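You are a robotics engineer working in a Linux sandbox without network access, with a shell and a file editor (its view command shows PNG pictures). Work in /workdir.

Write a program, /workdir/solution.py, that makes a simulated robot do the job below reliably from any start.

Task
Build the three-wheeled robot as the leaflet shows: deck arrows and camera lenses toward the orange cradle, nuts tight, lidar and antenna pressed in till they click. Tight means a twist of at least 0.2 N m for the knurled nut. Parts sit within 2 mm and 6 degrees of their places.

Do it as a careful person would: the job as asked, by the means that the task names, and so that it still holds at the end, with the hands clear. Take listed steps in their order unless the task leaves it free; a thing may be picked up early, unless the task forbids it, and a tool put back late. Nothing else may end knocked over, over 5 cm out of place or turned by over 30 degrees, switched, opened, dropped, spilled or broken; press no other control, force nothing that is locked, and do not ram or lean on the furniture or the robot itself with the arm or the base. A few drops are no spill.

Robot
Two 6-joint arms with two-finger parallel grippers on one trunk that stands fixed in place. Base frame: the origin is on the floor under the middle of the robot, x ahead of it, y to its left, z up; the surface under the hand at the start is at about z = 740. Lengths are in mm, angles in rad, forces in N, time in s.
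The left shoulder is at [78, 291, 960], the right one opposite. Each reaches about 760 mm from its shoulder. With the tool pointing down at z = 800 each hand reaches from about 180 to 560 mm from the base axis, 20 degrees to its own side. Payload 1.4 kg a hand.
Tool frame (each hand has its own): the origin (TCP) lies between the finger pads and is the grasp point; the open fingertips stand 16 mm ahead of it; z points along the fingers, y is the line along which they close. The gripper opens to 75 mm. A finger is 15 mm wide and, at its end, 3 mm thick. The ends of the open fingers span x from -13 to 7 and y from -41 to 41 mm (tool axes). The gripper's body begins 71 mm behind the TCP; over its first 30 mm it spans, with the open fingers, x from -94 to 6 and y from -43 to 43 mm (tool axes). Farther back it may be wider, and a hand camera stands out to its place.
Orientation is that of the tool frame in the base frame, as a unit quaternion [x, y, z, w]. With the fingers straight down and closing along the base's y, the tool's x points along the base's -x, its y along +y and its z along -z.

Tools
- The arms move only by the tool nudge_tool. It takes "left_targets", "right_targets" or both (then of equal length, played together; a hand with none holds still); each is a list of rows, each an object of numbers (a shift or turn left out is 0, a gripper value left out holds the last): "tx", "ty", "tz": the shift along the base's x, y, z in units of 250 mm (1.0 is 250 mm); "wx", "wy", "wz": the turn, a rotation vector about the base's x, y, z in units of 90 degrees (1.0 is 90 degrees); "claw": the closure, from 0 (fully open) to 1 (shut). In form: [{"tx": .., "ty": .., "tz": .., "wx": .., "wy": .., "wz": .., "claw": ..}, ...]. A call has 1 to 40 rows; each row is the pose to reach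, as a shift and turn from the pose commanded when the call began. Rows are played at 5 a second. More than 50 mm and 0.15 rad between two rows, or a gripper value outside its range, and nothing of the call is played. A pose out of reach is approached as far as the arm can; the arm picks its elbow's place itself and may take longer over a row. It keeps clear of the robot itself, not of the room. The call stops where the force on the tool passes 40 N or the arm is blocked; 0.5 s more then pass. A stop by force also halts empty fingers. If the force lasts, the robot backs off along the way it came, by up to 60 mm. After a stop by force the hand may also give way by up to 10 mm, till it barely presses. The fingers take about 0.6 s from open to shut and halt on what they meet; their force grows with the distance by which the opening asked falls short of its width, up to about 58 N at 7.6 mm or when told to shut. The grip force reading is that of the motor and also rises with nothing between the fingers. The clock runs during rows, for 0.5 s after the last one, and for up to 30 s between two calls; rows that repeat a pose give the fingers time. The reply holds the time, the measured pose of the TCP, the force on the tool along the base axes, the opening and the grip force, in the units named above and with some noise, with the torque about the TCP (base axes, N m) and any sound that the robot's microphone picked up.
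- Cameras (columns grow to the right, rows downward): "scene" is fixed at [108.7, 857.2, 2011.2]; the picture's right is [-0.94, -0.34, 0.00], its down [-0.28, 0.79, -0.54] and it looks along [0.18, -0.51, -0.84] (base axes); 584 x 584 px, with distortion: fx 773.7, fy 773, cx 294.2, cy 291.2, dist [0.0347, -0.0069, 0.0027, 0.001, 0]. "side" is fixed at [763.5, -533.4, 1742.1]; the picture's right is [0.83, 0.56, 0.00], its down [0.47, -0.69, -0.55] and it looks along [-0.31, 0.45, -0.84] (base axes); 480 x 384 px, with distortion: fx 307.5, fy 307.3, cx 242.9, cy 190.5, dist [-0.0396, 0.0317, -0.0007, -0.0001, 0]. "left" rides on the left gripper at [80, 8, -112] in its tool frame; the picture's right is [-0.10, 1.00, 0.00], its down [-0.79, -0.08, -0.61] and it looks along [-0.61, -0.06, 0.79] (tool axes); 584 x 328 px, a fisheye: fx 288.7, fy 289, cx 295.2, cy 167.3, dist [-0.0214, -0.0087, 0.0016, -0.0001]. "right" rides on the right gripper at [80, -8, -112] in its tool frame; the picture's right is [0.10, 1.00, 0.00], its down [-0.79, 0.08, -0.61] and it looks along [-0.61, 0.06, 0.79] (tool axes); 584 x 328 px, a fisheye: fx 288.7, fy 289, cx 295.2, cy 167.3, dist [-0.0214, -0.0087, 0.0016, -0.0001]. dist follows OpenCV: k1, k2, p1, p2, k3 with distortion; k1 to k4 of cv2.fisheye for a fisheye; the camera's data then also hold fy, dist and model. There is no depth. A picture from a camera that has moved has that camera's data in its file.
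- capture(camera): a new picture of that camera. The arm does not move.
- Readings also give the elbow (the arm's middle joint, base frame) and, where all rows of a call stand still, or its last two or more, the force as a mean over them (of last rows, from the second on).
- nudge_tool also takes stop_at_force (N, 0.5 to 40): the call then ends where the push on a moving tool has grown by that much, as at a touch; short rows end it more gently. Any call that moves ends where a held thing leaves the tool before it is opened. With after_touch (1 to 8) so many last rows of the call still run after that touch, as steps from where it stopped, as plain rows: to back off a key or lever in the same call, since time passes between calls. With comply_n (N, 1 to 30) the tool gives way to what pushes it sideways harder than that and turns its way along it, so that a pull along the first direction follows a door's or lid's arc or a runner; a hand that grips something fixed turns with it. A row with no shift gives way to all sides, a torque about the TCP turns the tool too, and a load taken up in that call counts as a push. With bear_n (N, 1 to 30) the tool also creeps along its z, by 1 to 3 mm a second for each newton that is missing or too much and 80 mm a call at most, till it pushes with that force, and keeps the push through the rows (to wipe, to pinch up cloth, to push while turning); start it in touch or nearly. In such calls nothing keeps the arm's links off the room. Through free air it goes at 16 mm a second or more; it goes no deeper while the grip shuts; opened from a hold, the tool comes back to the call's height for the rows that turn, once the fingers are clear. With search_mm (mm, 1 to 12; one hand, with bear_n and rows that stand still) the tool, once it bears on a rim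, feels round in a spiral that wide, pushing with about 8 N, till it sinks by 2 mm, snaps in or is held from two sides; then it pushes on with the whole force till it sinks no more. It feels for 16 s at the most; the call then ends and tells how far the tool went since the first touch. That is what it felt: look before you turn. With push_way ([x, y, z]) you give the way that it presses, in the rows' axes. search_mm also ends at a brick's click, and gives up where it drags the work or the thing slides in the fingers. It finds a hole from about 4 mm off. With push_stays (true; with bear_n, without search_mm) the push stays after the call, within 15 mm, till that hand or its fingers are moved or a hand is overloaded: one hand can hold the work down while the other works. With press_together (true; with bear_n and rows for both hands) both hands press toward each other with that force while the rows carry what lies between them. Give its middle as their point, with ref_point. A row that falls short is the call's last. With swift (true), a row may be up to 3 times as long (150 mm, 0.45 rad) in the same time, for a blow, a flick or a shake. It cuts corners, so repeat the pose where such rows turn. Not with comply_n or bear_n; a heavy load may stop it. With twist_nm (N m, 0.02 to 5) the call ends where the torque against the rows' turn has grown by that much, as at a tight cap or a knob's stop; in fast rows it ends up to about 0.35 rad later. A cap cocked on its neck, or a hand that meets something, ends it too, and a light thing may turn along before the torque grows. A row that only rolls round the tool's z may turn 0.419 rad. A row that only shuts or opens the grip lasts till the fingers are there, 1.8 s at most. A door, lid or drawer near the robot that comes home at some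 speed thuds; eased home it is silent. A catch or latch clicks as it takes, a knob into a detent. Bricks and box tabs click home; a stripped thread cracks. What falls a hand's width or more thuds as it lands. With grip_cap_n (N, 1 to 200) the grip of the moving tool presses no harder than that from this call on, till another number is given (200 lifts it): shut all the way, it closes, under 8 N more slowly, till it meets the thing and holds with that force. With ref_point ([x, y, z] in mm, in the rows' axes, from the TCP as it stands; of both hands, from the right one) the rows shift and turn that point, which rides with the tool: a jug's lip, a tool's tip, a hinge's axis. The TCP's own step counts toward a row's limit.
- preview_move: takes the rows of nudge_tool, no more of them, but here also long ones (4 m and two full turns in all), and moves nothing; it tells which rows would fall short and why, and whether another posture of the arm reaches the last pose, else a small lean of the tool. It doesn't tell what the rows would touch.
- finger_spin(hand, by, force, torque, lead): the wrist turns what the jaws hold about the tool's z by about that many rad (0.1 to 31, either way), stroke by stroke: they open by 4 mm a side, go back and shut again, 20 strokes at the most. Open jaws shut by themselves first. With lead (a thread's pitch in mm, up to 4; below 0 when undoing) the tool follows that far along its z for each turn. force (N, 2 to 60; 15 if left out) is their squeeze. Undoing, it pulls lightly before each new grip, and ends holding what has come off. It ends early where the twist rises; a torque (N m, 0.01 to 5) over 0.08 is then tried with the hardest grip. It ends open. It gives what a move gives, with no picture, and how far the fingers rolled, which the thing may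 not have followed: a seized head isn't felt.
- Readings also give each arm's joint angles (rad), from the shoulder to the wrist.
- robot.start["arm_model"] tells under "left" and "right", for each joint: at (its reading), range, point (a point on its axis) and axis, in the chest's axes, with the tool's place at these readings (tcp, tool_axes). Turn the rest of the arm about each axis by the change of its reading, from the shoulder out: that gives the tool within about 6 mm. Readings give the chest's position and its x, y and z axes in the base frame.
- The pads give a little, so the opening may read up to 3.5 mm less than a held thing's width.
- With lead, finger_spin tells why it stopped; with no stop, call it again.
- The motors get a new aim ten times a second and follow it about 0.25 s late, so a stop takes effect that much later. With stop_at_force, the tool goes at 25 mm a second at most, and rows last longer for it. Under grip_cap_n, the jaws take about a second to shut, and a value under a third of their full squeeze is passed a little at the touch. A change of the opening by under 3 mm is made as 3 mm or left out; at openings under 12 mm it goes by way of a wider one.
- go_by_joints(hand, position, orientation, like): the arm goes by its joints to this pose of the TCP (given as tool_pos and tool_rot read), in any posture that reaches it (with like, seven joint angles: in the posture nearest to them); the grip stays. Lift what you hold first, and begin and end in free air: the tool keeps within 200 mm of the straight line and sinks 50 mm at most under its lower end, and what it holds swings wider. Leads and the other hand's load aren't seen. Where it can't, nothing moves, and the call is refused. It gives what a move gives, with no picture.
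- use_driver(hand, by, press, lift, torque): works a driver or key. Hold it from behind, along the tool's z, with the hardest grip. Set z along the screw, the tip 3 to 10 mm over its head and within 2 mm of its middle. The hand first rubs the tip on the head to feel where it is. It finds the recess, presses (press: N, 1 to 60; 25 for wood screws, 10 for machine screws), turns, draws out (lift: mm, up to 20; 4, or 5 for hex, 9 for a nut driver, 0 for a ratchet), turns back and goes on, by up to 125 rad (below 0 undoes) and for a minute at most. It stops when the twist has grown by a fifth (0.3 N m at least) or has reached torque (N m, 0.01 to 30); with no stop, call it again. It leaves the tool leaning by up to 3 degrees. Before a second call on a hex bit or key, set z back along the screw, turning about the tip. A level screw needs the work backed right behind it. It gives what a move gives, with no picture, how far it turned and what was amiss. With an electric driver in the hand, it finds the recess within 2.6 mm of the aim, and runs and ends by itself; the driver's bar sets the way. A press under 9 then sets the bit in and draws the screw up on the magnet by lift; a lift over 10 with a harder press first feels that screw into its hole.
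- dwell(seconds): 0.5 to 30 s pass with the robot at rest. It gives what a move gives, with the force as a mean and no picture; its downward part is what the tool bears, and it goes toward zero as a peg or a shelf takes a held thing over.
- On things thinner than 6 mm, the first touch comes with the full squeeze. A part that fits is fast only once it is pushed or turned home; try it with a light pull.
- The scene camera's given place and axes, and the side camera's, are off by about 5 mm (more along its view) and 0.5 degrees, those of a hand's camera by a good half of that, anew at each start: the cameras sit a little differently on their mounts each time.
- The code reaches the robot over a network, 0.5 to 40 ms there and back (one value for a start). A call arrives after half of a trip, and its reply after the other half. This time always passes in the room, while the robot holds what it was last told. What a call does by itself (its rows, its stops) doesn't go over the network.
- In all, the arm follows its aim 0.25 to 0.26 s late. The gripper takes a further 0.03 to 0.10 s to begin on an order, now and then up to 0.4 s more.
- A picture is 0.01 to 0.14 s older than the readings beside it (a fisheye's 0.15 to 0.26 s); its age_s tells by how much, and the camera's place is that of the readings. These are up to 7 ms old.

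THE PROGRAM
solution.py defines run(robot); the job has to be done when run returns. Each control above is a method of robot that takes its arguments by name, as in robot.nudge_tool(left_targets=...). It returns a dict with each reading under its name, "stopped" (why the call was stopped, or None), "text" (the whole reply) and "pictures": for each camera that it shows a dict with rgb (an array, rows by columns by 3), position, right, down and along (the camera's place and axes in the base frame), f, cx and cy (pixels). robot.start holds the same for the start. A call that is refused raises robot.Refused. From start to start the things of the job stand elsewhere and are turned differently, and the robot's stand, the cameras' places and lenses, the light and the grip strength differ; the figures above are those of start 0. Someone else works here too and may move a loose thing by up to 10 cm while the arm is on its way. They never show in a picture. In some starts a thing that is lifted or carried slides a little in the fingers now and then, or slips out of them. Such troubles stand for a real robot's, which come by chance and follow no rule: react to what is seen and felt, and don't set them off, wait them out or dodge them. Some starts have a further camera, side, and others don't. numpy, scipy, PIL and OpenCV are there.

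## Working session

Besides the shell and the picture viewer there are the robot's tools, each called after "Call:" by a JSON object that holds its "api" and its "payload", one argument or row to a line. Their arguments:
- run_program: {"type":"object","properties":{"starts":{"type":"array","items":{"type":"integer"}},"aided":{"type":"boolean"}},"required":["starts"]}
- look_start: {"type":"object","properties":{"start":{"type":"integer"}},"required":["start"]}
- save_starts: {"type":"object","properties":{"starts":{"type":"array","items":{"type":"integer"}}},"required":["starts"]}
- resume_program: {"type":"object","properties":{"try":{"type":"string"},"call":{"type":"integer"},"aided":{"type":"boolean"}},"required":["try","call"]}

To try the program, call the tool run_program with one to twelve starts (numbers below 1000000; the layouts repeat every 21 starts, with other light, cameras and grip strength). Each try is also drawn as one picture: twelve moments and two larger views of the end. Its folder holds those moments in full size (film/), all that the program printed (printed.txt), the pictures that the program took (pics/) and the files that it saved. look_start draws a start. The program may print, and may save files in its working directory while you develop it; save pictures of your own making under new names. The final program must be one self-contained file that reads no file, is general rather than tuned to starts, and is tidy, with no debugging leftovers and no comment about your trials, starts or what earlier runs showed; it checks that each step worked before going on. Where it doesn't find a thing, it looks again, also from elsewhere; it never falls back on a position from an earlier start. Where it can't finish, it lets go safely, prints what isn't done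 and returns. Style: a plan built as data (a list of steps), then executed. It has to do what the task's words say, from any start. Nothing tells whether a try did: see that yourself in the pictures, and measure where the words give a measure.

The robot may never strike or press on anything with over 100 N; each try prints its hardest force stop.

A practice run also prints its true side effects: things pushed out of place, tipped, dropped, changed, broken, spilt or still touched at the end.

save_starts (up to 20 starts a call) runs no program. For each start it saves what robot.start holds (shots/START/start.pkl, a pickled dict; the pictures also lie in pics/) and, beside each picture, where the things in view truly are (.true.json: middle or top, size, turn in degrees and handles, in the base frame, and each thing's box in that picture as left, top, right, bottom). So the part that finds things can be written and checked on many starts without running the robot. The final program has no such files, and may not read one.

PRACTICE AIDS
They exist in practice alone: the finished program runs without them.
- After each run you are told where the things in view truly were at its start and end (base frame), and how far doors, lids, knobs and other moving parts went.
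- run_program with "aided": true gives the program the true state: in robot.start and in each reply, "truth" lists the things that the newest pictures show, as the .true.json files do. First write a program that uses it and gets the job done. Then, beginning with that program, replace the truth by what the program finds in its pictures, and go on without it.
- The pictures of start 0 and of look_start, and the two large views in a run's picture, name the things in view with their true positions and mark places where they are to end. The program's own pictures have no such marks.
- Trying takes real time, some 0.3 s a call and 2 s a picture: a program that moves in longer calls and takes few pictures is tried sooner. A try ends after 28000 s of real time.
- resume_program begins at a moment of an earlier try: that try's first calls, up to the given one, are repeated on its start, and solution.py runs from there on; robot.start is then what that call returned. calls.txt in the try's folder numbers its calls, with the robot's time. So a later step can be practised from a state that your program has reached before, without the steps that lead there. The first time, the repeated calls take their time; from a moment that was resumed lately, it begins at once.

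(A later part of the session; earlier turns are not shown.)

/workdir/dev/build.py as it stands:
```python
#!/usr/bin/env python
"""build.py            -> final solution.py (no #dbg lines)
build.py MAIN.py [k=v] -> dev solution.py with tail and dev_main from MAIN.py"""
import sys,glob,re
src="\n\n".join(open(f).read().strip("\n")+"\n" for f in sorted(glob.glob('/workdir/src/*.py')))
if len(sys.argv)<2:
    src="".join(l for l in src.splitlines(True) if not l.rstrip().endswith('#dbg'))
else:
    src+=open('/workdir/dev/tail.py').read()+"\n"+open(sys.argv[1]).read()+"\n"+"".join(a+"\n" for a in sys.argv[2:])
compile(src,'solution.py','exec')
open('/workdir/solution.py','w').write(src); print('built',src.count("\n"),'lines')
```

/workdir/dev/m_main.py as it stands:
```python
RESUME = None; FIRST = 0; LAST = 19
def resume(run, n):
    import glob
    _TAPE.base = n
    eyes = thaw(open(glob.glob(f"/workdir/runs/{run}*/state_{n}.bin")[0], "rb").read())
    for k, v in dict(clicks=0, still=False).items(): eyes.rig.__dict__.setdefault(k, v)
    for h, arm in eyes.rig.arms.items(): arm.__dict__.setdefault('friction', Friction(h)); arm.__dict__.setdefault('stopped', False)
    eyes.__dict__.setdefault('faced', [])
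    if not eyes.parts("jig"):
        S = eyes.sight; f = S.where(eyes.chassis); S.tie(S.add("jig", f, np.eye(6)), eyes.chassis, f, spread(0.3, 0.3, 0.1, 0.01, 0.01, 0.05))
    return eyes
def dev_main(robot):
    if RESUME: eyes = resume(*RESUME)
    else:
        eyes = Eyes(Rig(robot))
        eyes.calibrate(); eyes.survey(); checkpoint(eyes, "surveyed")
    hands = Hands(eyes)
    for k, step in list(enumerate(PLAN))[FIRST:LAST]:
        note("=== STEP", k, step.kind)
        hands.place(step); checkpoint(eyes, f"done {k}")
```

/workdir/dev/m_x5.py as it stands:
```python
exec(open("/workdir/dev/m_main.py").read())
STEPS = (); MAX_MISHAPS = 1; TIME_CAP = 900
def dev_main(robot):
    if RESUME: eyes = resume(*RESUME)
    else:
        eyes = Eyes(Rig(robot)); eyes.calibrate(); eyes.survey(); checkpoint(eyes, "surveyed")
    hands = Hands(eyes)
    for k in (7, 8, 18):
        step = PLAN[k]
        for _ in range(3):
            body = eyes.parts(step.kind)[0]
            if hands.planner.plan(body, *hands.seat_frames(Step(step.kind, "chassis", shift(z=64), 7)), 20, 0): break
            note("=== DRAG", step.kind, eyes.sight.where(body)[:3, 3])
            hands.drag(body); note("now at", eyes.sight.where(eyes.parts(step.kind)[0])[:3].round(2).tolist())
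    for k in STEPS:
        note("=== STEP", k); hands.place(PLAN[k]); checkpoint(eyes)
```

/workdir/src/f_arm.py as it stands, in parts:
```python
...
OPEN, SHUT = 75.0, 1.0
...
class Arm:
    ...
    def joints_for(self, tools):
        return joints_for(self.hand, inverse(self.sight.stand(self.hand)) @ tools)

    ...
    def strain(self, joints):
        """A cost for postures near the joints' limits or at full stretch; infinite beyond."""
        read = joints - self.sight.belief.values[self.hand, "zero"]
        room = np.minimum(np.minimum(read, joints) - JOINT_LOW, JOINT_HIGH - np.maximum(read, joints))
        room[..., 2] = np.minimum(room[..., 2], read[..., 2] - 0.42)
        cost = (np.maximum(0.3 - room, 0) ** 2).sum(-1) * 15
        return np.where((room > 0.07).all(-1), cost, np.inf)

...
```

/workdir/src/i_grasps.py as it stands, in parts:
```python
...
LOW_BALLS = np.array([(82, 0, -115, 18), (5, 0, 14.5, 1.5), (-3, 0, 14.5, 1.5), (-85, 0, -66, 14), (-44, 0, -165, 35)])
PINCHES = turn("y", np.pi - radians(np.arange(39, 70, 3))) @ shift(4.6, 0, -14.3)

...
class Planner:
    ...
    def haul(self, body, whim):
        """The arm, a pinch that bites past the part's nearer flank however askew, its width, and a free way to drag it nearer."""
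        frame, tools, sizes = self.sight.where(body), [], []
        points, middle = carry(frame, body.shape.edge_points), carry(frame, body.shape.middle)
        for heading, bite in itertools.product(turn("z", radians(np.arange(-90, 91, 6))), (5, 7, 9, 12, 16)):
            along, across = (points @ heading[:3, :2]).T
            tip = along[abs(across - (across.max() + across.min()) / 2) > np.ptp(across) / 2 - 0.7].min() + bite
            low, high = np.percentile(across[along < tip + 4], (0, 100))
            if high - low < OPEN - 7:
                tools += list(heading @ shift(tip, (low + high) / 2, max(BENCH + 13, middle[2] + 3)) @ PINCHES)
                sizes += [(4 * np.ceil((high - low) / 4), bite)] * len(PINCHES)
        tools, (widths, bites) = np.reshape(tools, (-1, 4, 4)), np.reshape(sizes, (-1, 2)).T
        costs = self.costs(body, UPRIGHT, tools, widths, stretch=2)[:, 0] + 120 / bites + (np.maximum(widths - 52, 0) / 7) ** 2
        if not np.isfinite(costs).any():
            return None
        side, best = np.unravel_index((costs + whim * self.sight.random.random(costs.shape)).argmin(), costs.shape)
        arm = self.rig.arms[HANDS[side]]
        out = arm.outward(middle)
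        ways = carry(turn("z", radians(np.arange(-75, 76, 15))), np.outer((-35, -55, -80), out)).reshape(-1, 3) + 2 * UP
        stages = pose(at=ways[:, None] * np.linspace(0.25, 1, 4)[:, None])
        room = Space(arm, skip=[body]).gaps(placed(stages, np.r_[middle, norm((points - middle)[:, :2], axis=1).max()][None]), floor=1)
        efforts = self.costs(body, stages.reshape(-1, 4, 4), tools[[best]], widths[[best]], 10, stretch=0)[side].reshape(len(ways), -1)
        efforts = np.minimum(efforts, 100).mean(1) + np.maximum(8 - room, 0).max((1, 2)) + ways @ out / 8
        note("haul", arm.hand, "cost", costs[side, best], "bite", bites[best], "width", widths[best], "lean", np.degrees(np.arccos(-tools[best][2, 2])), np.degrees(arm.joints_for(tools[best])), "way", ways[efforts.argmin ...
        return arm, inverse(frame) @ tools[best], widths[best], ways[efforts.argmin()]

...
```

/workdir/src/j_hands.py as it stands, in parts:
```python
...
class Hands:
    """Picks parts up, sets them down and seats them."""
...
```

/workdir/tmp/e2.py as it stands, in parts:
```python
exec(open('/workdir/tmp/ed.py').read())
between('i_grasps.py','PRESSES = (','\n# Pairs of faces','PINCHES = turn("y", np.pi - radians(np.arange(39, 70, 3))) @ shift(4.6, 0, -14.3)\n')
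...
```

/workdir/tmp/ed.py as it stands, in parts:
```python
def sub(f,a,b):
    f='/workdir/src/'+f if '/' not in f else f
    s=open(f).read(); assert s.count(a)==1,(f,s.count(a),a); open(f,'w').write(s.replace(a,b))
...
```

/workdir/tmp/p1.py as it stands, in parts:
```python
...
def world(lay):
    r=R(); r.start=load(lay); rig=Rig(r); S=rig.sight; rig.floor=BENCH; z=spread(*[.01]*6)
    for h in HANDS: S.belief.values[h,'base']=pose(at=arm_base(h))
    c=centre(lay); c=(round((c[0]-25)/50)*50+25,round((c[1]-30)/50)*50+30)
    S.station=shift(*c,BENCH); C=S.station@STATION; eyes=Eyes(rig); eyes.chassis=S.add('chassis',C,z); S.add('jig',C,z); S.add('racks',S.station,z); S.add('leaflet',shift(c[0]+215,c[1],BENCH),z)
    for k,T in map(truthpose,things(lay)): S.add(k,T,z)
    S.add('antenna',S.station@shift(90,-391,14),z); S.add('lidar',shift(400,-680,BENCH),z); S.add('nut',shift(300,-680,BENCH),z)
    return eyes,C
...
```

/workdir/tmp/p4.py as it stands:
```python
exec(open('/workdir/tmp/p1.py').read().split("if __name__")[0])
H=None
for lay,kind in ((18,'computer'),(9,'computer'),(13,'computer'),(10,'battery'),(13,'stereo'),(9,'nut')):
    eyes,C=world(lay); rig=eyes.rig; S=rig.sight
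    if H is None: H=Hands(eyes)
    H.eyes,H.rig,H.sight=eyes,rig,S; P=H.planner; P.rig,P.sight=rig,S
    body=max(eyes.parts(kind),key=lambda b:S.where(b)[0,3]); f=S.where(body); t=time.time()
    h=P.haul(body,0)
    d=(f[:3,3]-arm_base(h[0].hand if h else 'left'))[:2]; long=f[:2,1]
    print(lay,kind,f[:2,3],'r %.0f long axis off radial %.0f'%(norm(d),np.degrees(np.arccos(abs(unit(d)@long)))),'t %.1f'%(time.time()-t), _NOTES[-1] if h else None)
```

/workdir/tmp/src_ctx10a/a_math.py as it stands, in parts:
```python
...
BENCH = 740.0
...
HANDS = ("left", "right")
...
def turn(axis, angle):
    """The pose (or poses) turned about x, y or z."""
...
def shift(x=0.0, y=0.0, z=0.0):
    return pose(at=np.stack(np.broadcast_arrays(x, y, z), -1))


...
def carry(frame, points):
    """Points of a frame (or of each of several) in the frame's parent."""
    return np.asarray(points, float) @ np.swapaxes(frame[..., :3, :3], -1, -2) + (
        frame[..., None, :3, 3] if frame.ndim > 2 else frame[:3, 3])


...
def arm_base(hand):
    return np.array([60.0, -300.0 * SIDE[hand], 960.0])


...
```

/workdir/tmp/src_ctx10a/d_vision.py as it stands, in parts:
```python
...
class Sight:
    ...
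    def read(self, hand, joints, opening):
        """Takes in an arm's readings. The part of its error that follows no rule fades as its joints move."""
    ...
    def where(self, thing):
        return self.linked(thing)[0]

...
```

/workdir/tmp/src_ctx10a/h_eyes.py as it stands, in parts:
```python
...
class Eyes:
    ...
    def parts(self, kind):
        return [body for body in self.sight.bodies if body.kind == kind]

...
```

```bash
cd /workdir && cat src/b_shapes.py src/c_parts.py
```

```text
# ---------------------------------------------------------------- shapes

# Tones of a face that looks up (brightness and two colour differences, the bench being 1, 0, 0), then
# how much its brightness and its hue vary.
MATERIALS = {
    "unknown": (0.85, 0.01, 0.02, 0.6, 0.08), "bench": (1, 0, 0, 0.13, 0.016), "shadow": (0.8, 0, 0, 0.16, 0.018),
    "gloom": (0.6, 0, 0, 0.35, 0.02), "fixture": (1.13, 0.01, 0.01, 0.22, 0.016), "gripper": (0.55, 0.01, 0.01, 0.3, 0.02),
    "black": (0.47, 0, 0, 0.3, 0.02), "ink": (0.28, 0, -0.01, 0.3, 0.03), "dark": (0.6, 0, 0, 0.2, 0.018),
    "hole": (0.3, 0.01, 0.02, 0.65, 0.06), "rubber": (0.43, 0, -0.01, 0.32, 0.035), "rim": (0.4, -0.07, -0.04, 0.45, 0.08),
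    "steel": (1.05, 0.01, 0, 0.33, 0.016), "alloy": (1.4, 0.02, 0.01, 0.24, 0.016), "case": (0.8, 0, 0, 0.2, 0.018),
    "plate": (1.68, 0.04, 0.03, 0.16, 0.02), "white": (1.72, 0.04, 0.05, 0.14, 0.02), "label": (1.6, 0.03, 0.05, 0.35, 0.05),
    "paper": (1.55, 0.07, 0.1, 0.28, 0.025), "wood": (0.86, 0.1, 0.21, 0.28, 0.04), "teal": (0.97, -0.33, -0.16, 0.16, 0.06),
    "orange": (1.07, 0.48, 0.52, 0.25, 0.1), "red": (0.67, 0.5, 0.3, 0.22, 0.1), "brass": (1.05, 0.17, 0.45, 0.33, 0.07),
    "yellow": (1.34, 0.21, 0.72, 0.18, 0.08), "purple": (0.78, 0.16, -0.26, 0.22, 0.04),
    "fins": (0.66, 0.15, -0.25, 0.25, 0.04), "blue": (0.55, -0.1, -0.24, 0.25, 0.1),
}
MATERIAL = {name: index for index, name in enumerate(MATERIALS)}
MATERIAL_TABLE = np.array(list(MATERIALS.values()), np.float32)
TO_TONES = np.array([[1 / 3, 1 / 3, 1 / 3], [0.6, -0.6, 0], [0.3, 0.3, -0.6]]).T


def lit(material, upness):
    """Tones of a material on a face whose normal has this upward part."""
    light = np.clip(0.5 + 0.5 * upness, 0.42, 1).astype(np.float32)
    return MATERIAL_TABLE[material, :3] * light[..., None] ** np.array([1, 0.7, 0.7], np.float32)


def shades(tones):
    """Tones as the log of the brightness and a hue that hardly depends on it."""
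    return np.concatenate([np.log(tones[..., :1] + 0.08), tones[..., 1:] / (tones[..., :1] + 0.15)], -1)


def likeness(seen, expected, material):
    """Log likelihood of the shades seen where a material should show the expected ones."""
    bright, hue = MATERIAL_TABLE[material, 3], MATERIAL_TABLE[material, 4]
    miss = (seen - expected) ** 2
    return -np.log(bright * hue * hue) - 3.5 * np.log1p((miss[..., 0] / bright ** 2 + (miss[..., 1] + miss[..., 2]) / hue ** 2) / 4)


def prism(outline, bottom, top, material):
    return np.array([(x, y, z) for z in (bottom, top) for x, y in outline], float), material


def box(xs, ys, zs, material):
    return prism(list(itertools.product(xs, ys)), *zs, material)


def cylinder(radius, bottom, top, material, at=(0, 0), top_radius=None, sides=24):
    angles = np.arange(sides) * 2 * np.pi / sides
    ring = np.c_[np.cos(angles), np.sin(angles), 0 * angles] * 2 / (1 + np.cos(np.pi / sides))
    return np.vstack([ring * radius + (*at, bottom), ring * (top_radius or radius) + (*at, top)]), material


def moved(frame, solids):
    return [(carry(frame, points), material) for points, material in solids]


def threefold(solids):
    return [solid for k in range(3) for solid in moved(turn("z", k * 2 * np.pi / 3), solids)]


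class Shape:
    """Convex solids, with points along their edges and over their faces."""

    def __init__(self, solids, step=2.0):
        self.solids = solids
        self.corners = np.vstack([points for points, _ in solids])
        self.middle = (self.corners.min(0) + self.corners.max(0)) / 2
        self.radius = norm(self.corners - self.middle, axis=1).max()
        planes, edges, faces, first = [], [], [], 0
        for points, material in solids:
            hull = ConvexHull(points)
            face = np.argmax(abs(hull.equations[:, None] - hull.equations).max(2) < 1e-4, axis=1)
            planes.append(hull.equations[np.unique(face)])
            for i, neighbours in enumerate(hull.neighbors):
                for j in neighbours[(neighbours > i) & (face[neighbours] != face[i])]:
                    a, b = np.intersect1d(hull.simplices[i], hull.simplices[j])
                    count = max(1, int(norm(points[a] - points[b]) / step))
                    edges += [(first + a, first + b, (k + 0.5) / count, *hull.equations[i, :3], *hull.equations[j, :3])
                              for k in range(count)]
                faces.append((points[hull.simplices[i]], hull.equations[i, :3], MATERIAL[material]))
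            first += len(points)
        self.planes = np.vstack(planes)
        self.starts = np.cumsum([0] + [len(p) for p in planes[:-1]])
        self.plane_solid = np.repeat(np.arange(len(planes)), [len(p) for p in planes])
        self.materials = np.array([MATERIAL[material] for _, material in solids])
        edges = np.array(edges)
        self.edge_ends, self.edge_part = edges[:, :2].astype(int), edges[:, 2:3]
        a, b = self.corners[self.edge_ends.T]
        self.edge_points, self.edge_ways = a + (b - a) * self.edge_part, unit(b - a)
        self.edge_faces = edges[:, 3:6], edges[:, 6:9]
        self.edge_round = (edges[:, 3:6] * edges[:, 6:9]).sum(1) > 0.85
        self._cover(faces)

    def _cover(self, faces, count=6000, keep=700):
        """Spreads points over the outside, more densely on the scarcer materials, so that any first few cover it evenly."""
        corners, normals, materials = (np.array(column) for column in zip(*faces))
        areas = norm(np.cross(corners[:, 1] - corners[:, 0], corners[:, 2] - corners[:, 0]), axis=1) / 2
        random = np.random.default_rng(0)
        face = random.choice(len(areas), count, p=areas / areas.sum())
        points = (corners[face] * random.dirichlet((1, 1, 1), count)[..., None]).sum(1)
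        outer = self.distance(points + 0.02 * normals[face]) > 0
        points, normals, materials = points[outer], normals[face[outer]], materials[face[outer]]
        self.material_areas = np.bincount(materials) * areas.sum() / count
        features = np.c_[points, 0.15 * self.radius * normals, 99 * materials].astype(np.float32)
        density, apart, order = self.material_areas[materials] ** -0.4, np.full(len(points), np.inf), [0]
        while len(order) < keep:
            apart = np.minimum(apart, cdist(features[order[-1:]], features, "sqeuclidean")[0] * density)
            order.append(apart.argmax())
        self.skin, self.skin_normals, self.skin_materials = points[order], normals[order], materials[order]

    def skin_areas(self, count=None):
        """The area that each of the first points of the skin stands for."""
        materials = self.skin_materials[:count]
        return self.material_areas[materials] / np.bincount(materials)[materials]

    def distance(self, points):
        """Distance from the surface, negative inside (too small off corners)."""
        planes, points = self.planes.astype(np.float32), points.astype(np.float32).T
        return np.min([(part[:, :3] @ points + part[:, 3:]).max(0) for part in np.split(planes, self.starts[1:])], 0)

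    def hit(self, origin, ways):
        """Depth (inf for a miss), material and normal at which rays from one point meet the shape."""
        heights = (self.planes[:, :3] @ origin + self.planes[:, 3]).astype(np.float32)
        slopes = (ways @ self.planes[:, :3].T).astype(np.float32) + np.float32(1e-12)
        depths = -heights / slopes
        entries = np.where(slopes < 0, depths, -np.inf)
        enter = np.maximum.reduceat(entries, self.starts, axis=1)
        leave = np.minimum.reduceat(np.where(slopes < 0, np.inf, depths), self.starts, axis=1)
        enter = np.where((enter < leave) & (enter > 0), enter, np.inf)
        solid = enter.argmin(1)
        plane = np.where(self.plane_solid == solid[:, None], entries, -np.inf).argmax(1)
        return enter.min(1), self.materials[solid], self.planes[plane, :3]


# ---------------------------------------------------------------- the kit, the station and the hand

STUD_OUT, STUD_TOP = 66.0, 131.0
THIRDS = turn("z", np.arange(3) * 2 * np.pi / 3)
STATION = turn("z", np.pi)
LYING = turn("y", np.pi / 2)
BENCH_AREA = np.array([(-235, -620), (465, 615)])
DECK_RACKS = np.array([(45, 235, 12), (45, -235, 12)])


def hexagon(far, near):
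    half = (near - far / 2) / np.sin(np.pi / 3)
    return np.vstack(carry(THIRDS, [(far, -half, 0), (far, half, 0)]))[:, :2]


def cradle(material):
    return [box(xs, (side * inner, side * 22.2), (29.9, 41.3), material) for side in (-1, 1)
            for xs, inner in (((59.9, 96.2), 18.7), ((59.9, 63.3), 14.1), ((92.7, 96.2), 14.1))]


def rim(middle, half_x, half_y, top, material):
    """A rectangular frame on a deck, given by its inner half sizes."""
    wall = 2.25
    x0, x1, y = middle - half_x, middle + half_x, half_y + wall
    return [box(xs, ys, (3.5, top), material) for xs, ys in (
        ((x0 - wall, x0), (-y, y)), ((x1, x1 + wall), (-y, y)),
        ((x0 - wall, x1 + wall), (half_y, y)), ((x0 - wall, x1 + wall), (-y, -half_y)))]


def deck(material, arrows):
    solids = [cylinder(86.05, 0, 3.5, material, sides=72),
              *threefold([cylinder(3.25, 1, 3.55, "hole", (-STUD_OUT, 0), sides=12)])]
    for x, y in arrows:
        solids += [prism([(x, y - 13.2), (x, y + 13.2), (x + 15.6, y)], 1, 3.6, "orange"),
                   box((x - 10.3, x), (y - 4.8, y + 4.8), (1, 3.6), "orange")]
    return solids


def spacer(half, material):
    return [cylinder(7, -half, half, material), cylinder(3.05, -half - 0.05, half + 0.05, "hole", sides=12)]


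# Sections of a finger: z, x from, x to, gap to the pad's plane, thickness at the front and at the back.
FINGER = np.array([(14.3, -4.6, 6.6, 0, 2.7, 2), (-12.4, -28.9, 6.6, 0.35, 7.5, 3), (-40, -60, 7.1, 2.1, 18.4, 7)])


def finger(side):
    sections = [[(front, side * gap, z), (front, side * thick, z), (back, side * gap, z), (back, side * thin, z)]
                for z, back, front, gap, thick, thin in FINGER]
    return [(np.array(a + b), "gripper") for a, b in zip(sections, sections[1:])]


def racks():
    """The racks on the bench, from the middle of the jig, in which the chassis' orange cradle points along -x."""
    solids = [box((-158, -121), (165, 385), (0, 16), "fixture"), box((-188, -163), (-406, -135), (0, 6), "fixture"),
              box((-20, 110), (-408, -372), (0, 14.5), "fixture"), box((-25, 115), (-418, -360), (0, 4), "fixture")]
    solids += [box((-5, 95), (y - 5, y + 5), (0, 12), "fixture") for y in (-280, -190, 190, 280)]
    solids += [cylinder(2.5, 6, 20, "steel", (-175, -155 - 46 * k), sides=8) for k in range(6)]
    return solids


CHASSIS = [prism(hexagon(96.7, 80), 25.9, 29.9, "plate"), *cradle("orange"), *threefold(cradle("black"))[6:],
           *threefold([cylinder(2.85, 29.9, 130.6, "steel", (-STUD_OUT, 0), sides=16)])]
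JIG = [prism(hexagon(92.7, 75.8), 0, 25.9, "wood"),
       *threefold([box((-89.8, -81), (-14.75, 14.75), (26.4, 33.4), "dark"), box((-89.8, -75.8), (-14.75, 14.75), (0, 26.4), "wood")])]
SOLIDS = {
    "station": CHASSIS + JIG,
    "chassis": CHASSIS,
    "jig": JIG,
    "racks": racks(),
    "trunk": [box((-80, 167), (-433, 433), (798, 861), "unknown"), box((-80, 110), (-300, 300), (0, 798), "unknown"),
              cylinder(32, 861, 1900, "unknown", (-48, 0), sides=8),
              *(cylinder(46, 861, 985, "unknown", arm_base(hand)[:2], sides=8) for hand in HANDS)],
    "leaflet": [box((0, 192), (-210, 210), (0, 3), "paper"),
                *moved(turn("y", radians(29.5)), [box((0, 3), (-210, 210), (1, 303), "paper")]),
                (np.array([(x, y, z) for x, z in ((6, 3), (190, 3), (125, 210)) for y in (-140, 140)], float), "unknown")],
    "drive": [box((-13.55, 13.55), (-17.55, 17.55), (-14.45, 14.45), "alloy"),
              *moved(LYING, [cylinder(11.9, -43.7, -13.55, "steel"), cylinder(11.9, -51.5, -43.7, "black"),
                             cylinder(25.6, 19, 39.5, "rubber"), cylinder(19, 19, 40, "blue")])],
    "short": spacer(15, "ink"),
    "long": spacer(25, "red"),
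    "lower": [*deck("teal", [(-12.8, -62.2), (-12.8, 62.2)]), *rim(-8.1, 18.95, 36.95, 16, "rim"),
              *rim(52.1, 17.95, 28.95, 11, "rim")],
    "upper": [*deck("white", [(-27.5, -50.1)]), *rim(57.9, 12.9, 33.9, 11, "black"),
              cylinder(18.5, 3.5, 17, "black", sides=32), cylinder(10.1, 3.5, 17.05, "hole"),
              cylinder(7.5, 3.5, 12.6, "brass", (-30.2, 52)), cylinder(3.6, 3.5, 12.65, "hole", (-30.2, 52), sides=12)],
    "nut": [cylinder(13.1, 6.3, 17, "brass"), cylinder(5.9, 0, 6.3, "brass"), cylinder(2.8, -0.05, 17.05, "hole", sides=12)],
    "battery": [box((-17.65, 17.65), (-35.5, 35.5), (0, 30), "yellow"), box((-12, 12), (-25, 25), (1, 30.1), "label")],
    "computer": [box((-16.5, 16.5), (-27.6, 27.6), (0, 16.7), "purple"), box((-12.9, 12.9), (-22.5, 22.5), (16.7, 22), "fins")],
    "stereo": [box((-11.3, 11.3), (-32.3, 32.3), (0, 27.95), "case"), box((-11.25, 11.25), (-32.25, 32.25), (1, 28), "fixture"),
               box((0, 11.4), (-30, 30), (10.9, 25.5), "black")],
    "lidar": [cylinder(9.1, 0, 8.3, "black"), cylinder(24.65, 8.3, 22.3, "dark", sides=32),
              cylinder(23.1, 22.3, 43.35, "black", sides=32), cylinder(23.05, 23, 43.4, "dark", sides=32)],
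    "antenna": [cylinder(3.2, -8, 0, "brass", sides=12), cylinder(6.2, 0, 24.4, "black", sides=16),
                cylinder(4.6, 24.4, 78, "black", top_radius=3.6, sides=16)],
    "finger+": finger(1),
    "finger-": finger(-1),
    "palm": [box((-98, 10), (-66, 66), (-75, -38), "unknown"), cylinder(33, -260, -75, "unknown", (-44, 0), sides=8),
             box((-20, 68), (-12, 12), (-122, -106), "unknown")],
}
SHAPES = {kind: Shape(solids) for kind, solids in SOLIDS.items()}

UPRIGHT = np.eye(4)[None]
TUMBLES = np.concatenate([turn("x", radians([90, 180, 270])), turn("y", radians([90, 270]))])
ROUND = turn("z", np.arange(24) * np.pi / 12)
HALF_TURNS = turn("z", np.array([0, np.pi]))
ROUND_BOTH_WAYS = np.concatenate([ROUND, ROUND @ turn("x", np.pi)])


@dataclass
class Kind:
    """What the bodies of one shape have in common."""
    name: str
    stances: np.ndarray
    turns: np.ndarray
    tilts: float = radians(2)
    raised: float = 1.0
    swing: float = np.pi


KINDS = {
    "station": Kind("chassis in its jig", STATION[None], UPRIGHT, radians(0.01), 0, 0.6),
    "leaflet": Kind("leaflet", UPRIGHT, UPRIGHT, radians(0.01), 0, 0.6),
    "lower": Kind("lower deck", UPRIGHT, UPRIGHT, radians(6)),
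    "upper": Kind("upper deck", UPRIGHT, UPRIGHT, radians(6)),
    "battery": Kind("battery", UPRIGHT, HALF_TURNS),
    "computer": Kind("computer", UPRIGHT, HALF_TURNS),
    "drive": Kind("drive unit", turn("y", radians([-11.3, 0])), UPRIGHT, radians(12)),
    "lidar": Kind("lidar", UPRIGHT, ROUND),
    "antenna": Kind("antenna", np.array([np.eye(4), turn("y", radians(91))]), ROUND),
    "long": Kind("long spacer", np.array([np.eye(4), LYING]), ROUND_BOTH_WAYS, radians(6)),
    "nut": Kind("nut", UPRIGHT, ROUND),
    "stereo": Kind("stereo camera", UPRIGHT, UPRIGHT),
    "short": Kind("short spacer", np.array([np.eye(4), LYING]), ROUND_BOTH_WAYS, radians(6)),
}


def finger_balls():
    """Balls (x, y, z, radius) that fill the finger on the side of +y, its pad at y = 0."""
    balls = []
    for z in (14.5, 11, 7, 3, -2, -8, -15, -23, -32, -42, -52):
        back = np.interp(-z, (-16, 12.4, 40, 52), (-5, -29, -60, -96))
        radius = np.interp(-z, (-16, 12.4, 40, 52), (1.5, 3.7, 9.2, 12))
        count = int((7 - back - 2 * radius) / max(4, 1.5 * radius)) + 2
        balls += [(x, radius, z, radius) for x in np.linspace(back + radius, 7 - radius, count)]
    return np.array(balls)


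FINGER_BALLS = finger_balls()
PALM_BALLS = np.array([(x, y, -66, 12) for x in np.linspace(-85, -2, 6) for y in np.linspace(-32, 32, 5)]
                      + [(x, y, -88, 14) for x in np.linspace(-80, -8, 4) for y in (-29, 0, 29)]
                      + [(-44, 0, z, 31) for z in (-110, -135, -165)] + [(x, 0, -114, 7) for x in range(0, 70, 12)])


def hand_balls(hand, opening):
    """Balls that fill a hand, in its tool frame. They swell away from the tips, where the hand's place is less sure."""
    one = FINGER_BALLS + (0, opening / 2, 0, 0)
    balls = np.vstack([one, one * (1, -1, 1, 1), PALM_BALLS, (82, -8 * SIDE[hand], -115, 16)])
    balls[:, 3] += 0.025 * np.maximum(np.hypot(balls[:, 0], balls[:, 2]) - 30, 0)
    return balls


def link_balls(hand, joints):
    """Balls along the wrist and the arm, in the base frame."""
    frames = arm_frames(hand, joints)
    along = [(3, [(-64, 0, 72, 40), (0, 0, 30, 38), (0, 0, 0, 42)]),
             (2, [(0, 0, 0, 50), (-55, 0, 45, 52), *((-60, 0, z, 44) for z in (100, 150, 200))]),
             (1, [(0, 0, 264 * u, 48) for u in (0.55, 0.78)])]
    return np.concatenate([placed(frames[link], np.array(balls, float)) for link, balls in along], -2)


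def placed(frame, balls):
    middles = carry(frame, balls[:, :3])
    return np.concatenate([middles, np.broadcast_to(balls[:, 3:], middles.shape[:-1] + (1,))], -1)
```

```bash
cd /workdir && cat > tmp/p5.py <<'EOF'
exec(open('/workdir/tmp/p1.py').read().split("if __name__")[0])
H=None
for lay,kind in ((18,'computer'),(10,'battery'),(13,'stereo')):
    eyes,C=world(lay); rig=eyes.rig; S=rig.sight
    if H is None: H=Hands(eyes)
    H.eyes,H.rig,H.sight=eyes,rig,S; P=H.planner; P.rig,P.sight=rig,S
    body=max(eyes.parts(kind),key=lambda b:S.where(b)[0,3])
    frame, tools, sizes = S.where(body), [], []
    print(lay,kind,frame[:3,3], [round(norm((frame[:3,3]-arm_base(h))[:2])) for h in HANDS], 'yaw',np.degrees(np.arctan2(frame[1,0],frame[0,0])))
    points, middle = carry(frame, body.shape.edge_points), carry(frame, body.shape.middle)
    leans=np.arange(30,80,3)
    PIN=turn("y", np.pi - radians(leans)) @ shift(4.6, 0, -14.3)
    for heading, bite in itertools.product(turn("z", radians(np.arange(-90, 91, 6))), (3,5, 7, 9, 12, 16)):
      for up in (0,5,10):
        along, across = (points @ heading[:3, :2]).T
        tip = along[abs(across - (across.max() + across.min()) / 2) > np.ptp(across) / 2 - 0.7].min() + bite
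        low, high = np.percentile(across[along < tip + 4], (0, 100))
        if high - low < OPEN - 7:
            tools += list(heading @ shift(tip, (low + high) / 2, max(BENCH + 13, middle[2] + 3)+up) @ PIN)
            sizes += [(high - low, bite,up,l,np.degrees(np.arctan2(heading[1,0],heading[0,0]))) for l in leans]
    tools=np.array(tools); sizes=np.array(sizes)
    low = (tools[..., 2, :] @ np.c_[LOW_BALLS[:, :3], np.ones(len(LOW_BALLS))].T - LOW_BALLS[:, 3]).min(-1)-BENCH
    for arm in rig.arms.values():
        q=arm.joints_for(tools); ok=np.isfinite(q).all(1)
        print(' ',arm.hand,'n',len(tools),'reach',ok.sum(),'low ok',(ok&(low>-2)).sum(),'strain',(np.isfinite(arm.strain(q))&(low>-2)).sum(), 'hover',(np.isfinite(arm.strain(q))&(low>-2)&np.isfinite(arm.strain(arm.joints_for(shift(z=45)@tools)))).sum())
        idx=np.flatnonzero(ok&(low>-2)); idx=idx[np.argsort(-q[idx,2])][:6]
        for i in idx: print('     w,bite,up,lean,head',sizes[i],'low',low[i].round(1),np.degrees(q[i]).round(), 'hover elbow',np.degrees(arm.joints_for(shift(z=45)@tools[i]))[2].round())
EOF
OMP_NUM_THREADS=1 python tmp/p5.py
```

```text
18 computer [786. 257. 740.] [727, 915] yaw 58.99999999999999
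  left n 9486 reach 1425 low ok 98 strain 51 hover 51
     w,bite,up,lean,head [38.98  3.   10.   57.   -6.  ] low 3.8 [-2. 79. 41.  2.  3.  2.] hover elbow 41.0
     w,bite,up,lean,head [ 36.86   3.    10.    57.   -12.  ] low 3.8 [-1. 79. 41.  3. 10.  6.] hover elbow 41.0
     w,bite,up,lean,head [38.98  3.    5.   57.   -6.  ] low -1.2 [-2. 80. 41.  2.  3.  2.] hover elbow 42.0
     w,bite,up,lean,head [ 36.86   3.     5.    57.   -12.  ] low -1.2 [-1. 80. 41.  3. 10.  6.] hover elbow 41.0
     w,bite,up,lean,head [39.84  5.   10.   57.   -6.  ] low 3.8 [-2. 80. 39.  3.  3.  2.] hover elbow 40.0
     w,bite,up,lean,head [42.5  3.  10.  57.   0. ] low 3.8 [-4. 80. 39.  3. -3. -2.] hover elbow 39.0
  right n 9486 reach 0 low ok 0 strain 0 hover 0
10 battery [778. 411. 740.] [727, 1010] yaw -43.0
  left n 5406 reach 1188 low ok 154 strain 109 hover 104
     w,bite,up,lean,head [46.95  3.   10.   60.   12.  ] low -0.3 [ 7. 76. 49. -5. -4. -3.] hover elbow 50.0
     w,bite,up,lean,head [44.15  3.   10.   60.   18.  ] low -0.3 [  5.  76.  49.  -5. -11.  -6.] hover elbow 49.0
     w,bite,up,lean,head [49.28  5.   10.   60.   12.  ] low -0.3 [ 7. 77. 48. -5. -4. -3.] hover elbow 48.0
     w,bite,up,lean,head [52.59  3.   10.   60.    6.  ] low -0.3 [ 8. 77. 47. -4.  2.  1.] hover elbow 48.0
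     w,bite,up,lean,head [45.13  5.   10.   60.   18.  ] low -0.3 [  5.  77.  47.  -4. -11.  -6.] hover elbow 48.0
     w,bite,up,lean,head [40.82  3.   10.   60.   24.  ] low -0.3 [  4.  77.  47.  -2. -17. -10.] hover elbow 47.0
  right n 5406 reach 0 low ok 0 strain 0 hover 0
13 stereo [ 780. -293.  740.] [933, 720] yaw -25.0
  left n 8058 reach 0 low ok 0 strain 0 hover 0
  right n 8058 reach 1119 low ok 79 strain 48 hover 47
     w,bite,up,lean,head [54.03  3.   10.   60.    6.  ] low -1.3 [-1. 78. 45. -3. -6. -4.] hover elbow 46.0
     w,bite,up,lean,head [45.04  3.   10.   60.   12.  ] low -1.3 [ -3.  79.  44.  -2. -13.  -8.] hover elbow 44.0
     w,bite,up,lean,head [65.35  3.   10.   60.    0.  ] low -1.3 [ 1. 79. 44. -3.  0.  0.] hover elbow 44.0
     w,bite,up,lean,head [55.77  5.   10.   60.    6.  ] low -1.3 [-1. 79. 43. -2. -6. -4.] hover elbow 44.0
     w,bite,up,lean,head [48.26  5.   10.   60.   12.  ] low -1.3 [ -3.  80.  42.  -1. -13.  -8.] hover elbow 43.0
     w,bite,up,lean,head [59.23  7.   10.   60.    6.  ] low -1.3 [-1. 80. 42. -2. -6. -4.] hover elbow 43.0
```

```bash
cd /workdir && cat tmp/ed.py && python - <<'EOF'
exec(open('/workdir/tmp/ed.py').read())
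f='src/i_grasps.py'
sub(f,'''PINCHES = turn("y", np.pi - radians(np.arange(39, 70, 3))) @ shift(4.6, 0, -14.3)''','''PINCHES = turn("y", np.pi - radians(np.arange(42, 63, 2))) @ shift(4.6, 0, -14.3)''')
sub(f,'''        for heading, bite in itertools.product(turn("z", radians(np.arange(-90, 91, 6))), (5, 7, 9, 12, 16)):''',
'''        heights = BENCH + np.maximum(np.array([0.6, 0.75, 0.9]) * np.ptp(points[:, 2]), 13)
        for heading, bite, height in itertools.product(turn("z", radians(np.arange(-90, 91, 6))), (5, 7, 9, 12, 16), heights):''')
sub(f,'''max(BENCH + 13, middle[2] + 3)) @ PINCHES)''','''height) @ PINCHES)''')
sub(f,'''+ ways @ out / 8''','''+ ways @ out / 4''')
EOF
OMP_NUM_THREADS=1 python tmp/p4.py
```

```text
def sub(f,a,b):
    f='/workdir/src/'+f if '/' not in f else f
    s=open(f).read(); assert s.count(a)==1,(f,s.count(a),a); open(f,'w').write(s.replace(a,b))
def between(f,a,b,new):
    f='/workdir/src/'+f if '/' not in f else f
    s=open(f).read(); i=s.index(a); j=s.index(b,i) if b else len(s); open(f,'w').write(s[:i]+new+s[j:])
18 computer [786. 257.] r 727 long axis off radial 28 t 0.1 [0 2s] haul left cost 16.09 bite 9.00 width 44.00 lean 56.00 [-2.26 84.35 31.09  8.61  3.1   2.09] way [-66.8   44.03   2.  ] -16.20 16.00
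9 computer [757. 462.] r 716 long axis off radial 1 t 0.1 [0 3s] haul left cost 8.52 bite 16.00 width 40.00 lean 54.00 [ 10.97  82.15  33.97  10.59 -10.51  -7.75] way [-70.58 -37.66   2.  ] -18.79 45.00
13 computer [721. 526.] r 699 long axis off radial 55 t 0.1 [0 3s] haul left cost 9.90 bite 16.00 width 60.00 lean 54.00 [ 15.32  82.31  33.37  12.15 -16.6  -12.51] way [-78.5   15.43   2.  ] -16.59 45.00
10 battery [778. 411.] r 727 long axis off radial 38 t 0.1 [0 3s] haul left cost 20.52 bite 9.00 width 68.00 lean 58.00 [10.24 84.7  30.15  7.56  8.67  5.47] way [-54.35  -8.4    2.  ] -12.91 16.60
13 stereo [ 780. -293.] r 720 long axis off radial 64 t 0.1 [0 3s] haul right cost 20.20 bite 7.00 width 48.00 lean 58.00 [ -4.33  85.17  29.21   9.66 -18.8  -12.28] way [-68.89 -40.67   2.  ] -16.06 22.20
9 nut [736. 122.] r 699 long axis off radial 27 t 0.1 [0 3s] haul left cost 9.52 bite 16.00 width 28.00 lean 54.00 [-15.27  83.55  32.27  10.23  -2.64  -1.92] way [-35.    -0.15   2.  ] -7.61 32.84
```

```bash
cd /workdir && sed -i 's/hands.drag(body);/hands.drag(body, _);/; s/TIME_CAP = 900/TIME_CAP = 1300/' dev/m_x5.py && python dev/build.py dev/m_x5.py "STEPS=(13,14,15)" "RESUME=('031',61)"
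```

```text
built 2634 lines
```

Call:
{"api": "resume_program", "payload": {
  "try": "031_start13",
  "call": 61,
  "aided": true
}}

```text
start 13: the program ran to its end; ended at 525 s after 268 calls; force stops 0; side effects: none; picture: runs/034_start13/film.png
truly, at the start (base frame, mm): drive unit middle [391.0, 440.0, 771.0], turned 180.0 degrees; drive unit middle [391.0, 355.0, 771.0], turned 180.0 degrees; drive unit middle [377.0, 565.0, 761.0], turned -77.0 degrees; short spacer middle [362.0, 17.0, 755.0], turned -129.0 degrees; short spacer middle [353.0, -272.0, 761.0], turned -28.0 degrees; short spacer middle [598.0, -266.0, 755.0], turned -124.0 degrees; long spacer middle [342.0, -108.0, 771.0], turned -134.0 degrees; long spacer middle [679.0, -279.0, 765.0], turned -99.0 degrees; long spacer middle [309.0, -198.0, 765.0], turned 96.0 degrees; lower deck middle [570.0, 315.0, 760.0], turned -90.0 degrees; upper deck middle [570.0, -155.0, 761.0], turned -90.0 degrees; robot battery middle [478.0, 459.0, 755.0], turned -80.0 degrees; robot computer middle [721.0, 526.0, 751.0], turned 74.0 degrees; stereo camera middle [780.0, -293.0, 754.0], turned 65.0 degrees; knurled nut middle [406.0, -240.0, 748.0], turned 175.0 degrees; knurled nut middle [374.0, 180.0, 748.0], turned -59.0 degrees
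truly, at the end (base frame, mm): drive unit middle [391.0, 440.0, 771.0], turned 180.0 degrees; drive unit middle [391.0, 355.0, 771.0], turned 180.0 degrees; drive unit middle [377.0, 565.0, 761.0], turned -77.0 degrees; short spacer middle [362.0, 17.0, 755.0], turned -129.0 degrees; short spacer middle [353.0, -272.0, 761.0], turned -28.0 degrees; short spacer middle [598.0, -266.0, 755.0], turned -124.0 degrees; long spacer middle [342.0, -108.0, 771.0], turned -134.0 degrees; long spacer middle [679.0, -279.0, 765.0], turned -99.0 degrees; long spacer middle [309.0, -198.0, 765.0], turned 96.0 degrees; lower deck middle [570.0, 315.0, 760.0], turned -90.0 degrees; upper deck middle [570.0, -155.0, 761.0], turned -90.0 degrees; robot battery middle [477.0, 459.0, 755.0], turned -81.0 degrees; robot computer middle [652.0, 543.0, 751.0], turned 35.0 degrees; stereo camera middle [743.0, -329.0, 754.0], turned 15.0 degrees; knurled nut middle [477.0, 130.0, 780.0], turned -126.0 degrees; knurled nut middle [591.0, 78.0, 867.0], turned -92.0 degrees
Trying again: the nut does not sit right.
Trying again: the nut does not sit right.
n.py", line 2631, in dev_main
    note("=== STEP", k); hands.place(PLAN[k]); checkpoint(eyes)
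                         ~~~~~~~~~~~^^^^^^^^^
  File "solution.py", line 2516, in place
    raise Trouble(f"the {KINDS[step.kind].name} could not be fitted")
<run_path>.Trouble: the nut could not be fitted

calls 268 pics 53 real 516s in calls 484s
```

```bash
cd /workdir && W=230 ./n 034 "  swing\|  rub\|  see"
```

```text
/workdir/runs/034_start13
[61 3s] === DRAG computer [720.39 525.77 741.04]
[61 4s] haul left cost 11.13 bite 16.00 width 60.00 lean 56.00 [ 15.02 84.94 31.34 10.7 -17.35 -11.97] way [-78.5 15.43 2. ] -16.25 45.00
[72 13s] pick miss [-5.24 -0.64 -2.27 0.08 -0.59 -0.33] above 18.68 opening 75.00
[76 16s] pinched 32.80 60.00
[80 21s] relocate (computer) ([641.86 541.33 740.71])
[86 29s] now at ((-0.57 -0.82 -0.02 651.25) (0.82 -0.57 0.01 542.39) (-0.02 -0.01 1.00 741.73))
[86 29s] plan computer direct 2.69 best 2.69 pick 0.99 seat 0.43
[86 30s] plan battery direct 0.96 best 0.96 pick 0.17 seat 0.60
[86 30s] === DRAG stereo [ 776.71 -293.74 737.69]
[86 30s] haul right cost 9.15 bite 16.00 width 56.00 lean 56.00 [ -3.91 80.72 35.44 10.28 -17.87 -12.88] way [-68.94 -40.58 2. ] -15.71 21.71
[97 40s] pick miss [-10.26 -1.79 -0.78 0.17 -1.42 -0.38] above 16.01 opening 67.00
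[100 42s] pinched 22.60 56.00
[104 47s] relocate (stereo) ([ 707.69 -334.37 737.66])
[110 56s] now at ((0.25 0.97 0.02 737.59) (-0.97 0.25 -0.01 -331.69) (-0.01 -0.02 1.00 734.69))
[110 58s] plan stereo direct inf best 4.88 pick 0.90 seat 0.59
[110 58s] === STEP 13
[110 58s] plan nut direct 3.49 best 3.49 pick 1.98 seat 1.66
[110 58s] move left 26.20 True [588.98 79.44 864.71] [-29.09 24.49 140.69 -13.65 -25.59 -38.21] [-23.13 49.45 62.51 31.94 -4.32 -6.66]
[118 67s] pick miss [ 0.72 -1.48 -0.7 0.29 0.07 0.22] above 18.88 opening 42.20
[120 68s] gripped 25.40 26.20 53.20
[132 90s] approach [-2.75 -0.71 0.2 -0.86 -3.19 0. ] lean [-1. -3.69 0. ]
[147 114s] verify 0.83 [ 0.05 0.11 0.54 0.21 0.34 -0. ] 0.84 [ 0. 0.12 0.65 0.21 0.46 -0. ]
[148 116s] stroke left 105.00 lean 45.00 [-3.75 0. 4.25] ((-30.00 59.00 48.00 48.00 -37.00 -51.00) (-14.00 60.00 47.00 48.00 38.00 52.00))
[155 124s] pick miss [ 1.97 -0.19 0.33 -0.15 0.07 0.14] above 26.70 opening 42.20
[162 137s] height 5.36
[170 158s] height 4.44
[178 176s] height 3.63
[186 196s] height 2.86
[194 215s] height 2.11
[202 233s] height 1.31
[211 252s] height 0.55
[226 273s] tighten 0.31
[229 276s] tighten 0.47
[234 280s] verify 0.88 [ 0.63 -0.49 -0.45 0.07 0.22 -0. ] 0.89 [ 1.42 -1.06 -1.01 -0.09 0.16 -0. ]
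[234 282s] checkpoint 
[234 282s] === STEP 14
[234 282s] plan nut direct 3.63 best 3.63 pick 2.02 seat 1.52
[234 282s] move right 26.20 True [492.83 139.44 864.7 ] [ 21.14 22.14 149.3 -27.68 30.05 34.05] [43.91 47.6 67.07 21.48 -9.61 -9.77]
[237 287s] relocate (lidar) ([ 442.13 -321.29 739.54])
[243 299s] plan nut direct 3.60 best 3.60 pick 2.00 seat 1.52
[243 299s] move right 26.20 True [492.95 138.35 864.69] [ 17.42 22.34 154.09 -38.92 19.47 19.67] [49.33 48.74 65.23 23.47 15.27 16. ]
[252 313s] pick miss [ 0.92 0.45 0.54 -0.1 0.25 -0.21] above 19.00 opening 42.20
[254 316s] gripped 25.70 26.20 52.60
[267 355s] approach [-8.67 -1.73 -2.86 1.11 -1.85 0. ] lean [ 2.58 -2.81 -0. ]
[274 368s] verify 0.00 [ 0. -0. 0. 0. -0. 0.] 0.00 [ 0. -0. 0. 0. -0. 0.]
[278 381s] verify 0.00 [-0. -0. 0. 0. -0. 0.] 0.00 [-0. -0. 0. 0. -0. 0.]
[281 388s] verify 0.00 [-0. -0. 0. 0. -0. 0.] 0.19 [ 12. 4.15 67.38 -25.06 -37.38 -0.01]
[281 388s] relocate (nut) ([480.02 133.53 797.28])
[287 403s] TROUBLE the nut does not sit right
[288 408s] plan nut direct 10.31 best 10.31 pick 9.80 seat 1.52
[288 408s] move right 26.20 True [492.07 137.77 864.66] [42.69 50.62 86.88 -2.01 -8.71 -8.66] [ 43.86 47.83 66.75 21.67 -10.03 -10.01]
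[295 423s] pick miss [ 1.54 0.11 0.86 -0.09 0.05 0.08] above 16.11 opening 33.20
[297 426s] gripped 25.70 26.20 53.30
[309 466s] approach [-2.19 0.42 5.61 2.54 -2.96 -0. ] lean [ 2.6 -2.8 -0. ]
[316 477s] verify 0.00 [-0. 0. 0. 0. -0. -0.] 0.00 [-0. 0. 0. 0. -0. -0.]
[320 490s] verify 0.00 [-0. 0. 0. 0. -0. -0.] 0.15 [ -0.33 3.72 -38.18 -3.04 -2.51 0. ]
[323 500s] verify 0.00 [ 0. 0. 0. 0. -0. -0.] 0.17 [ 18.9 -0.76 94.99 -47.64 -33.04 0.01]
[323 500s] relocate (nut) ([473. 138.46 769.71])
[329 516s] TROUBLE the nut does not sit right
[329 516s] Traceback (most recent call last):
 File "solution.py", line 2609, in run
 try: dev_main(_TAPE)
 ~~~~~~~~^^^^^^^
 File "solution.py", line 2631, in dev_main
 note("=== STEP", k); hands.place(PLAN[k]); checkpoint(eyes)
 ~~~~~~~~~~~^^^^^^^^^
 File "solution.py", line 2516, in place
 raise Trouble(f"the {KINDS[step.kind].name} could not be fitted")
<run_path>.Trouble: the nut could not be fitted
```

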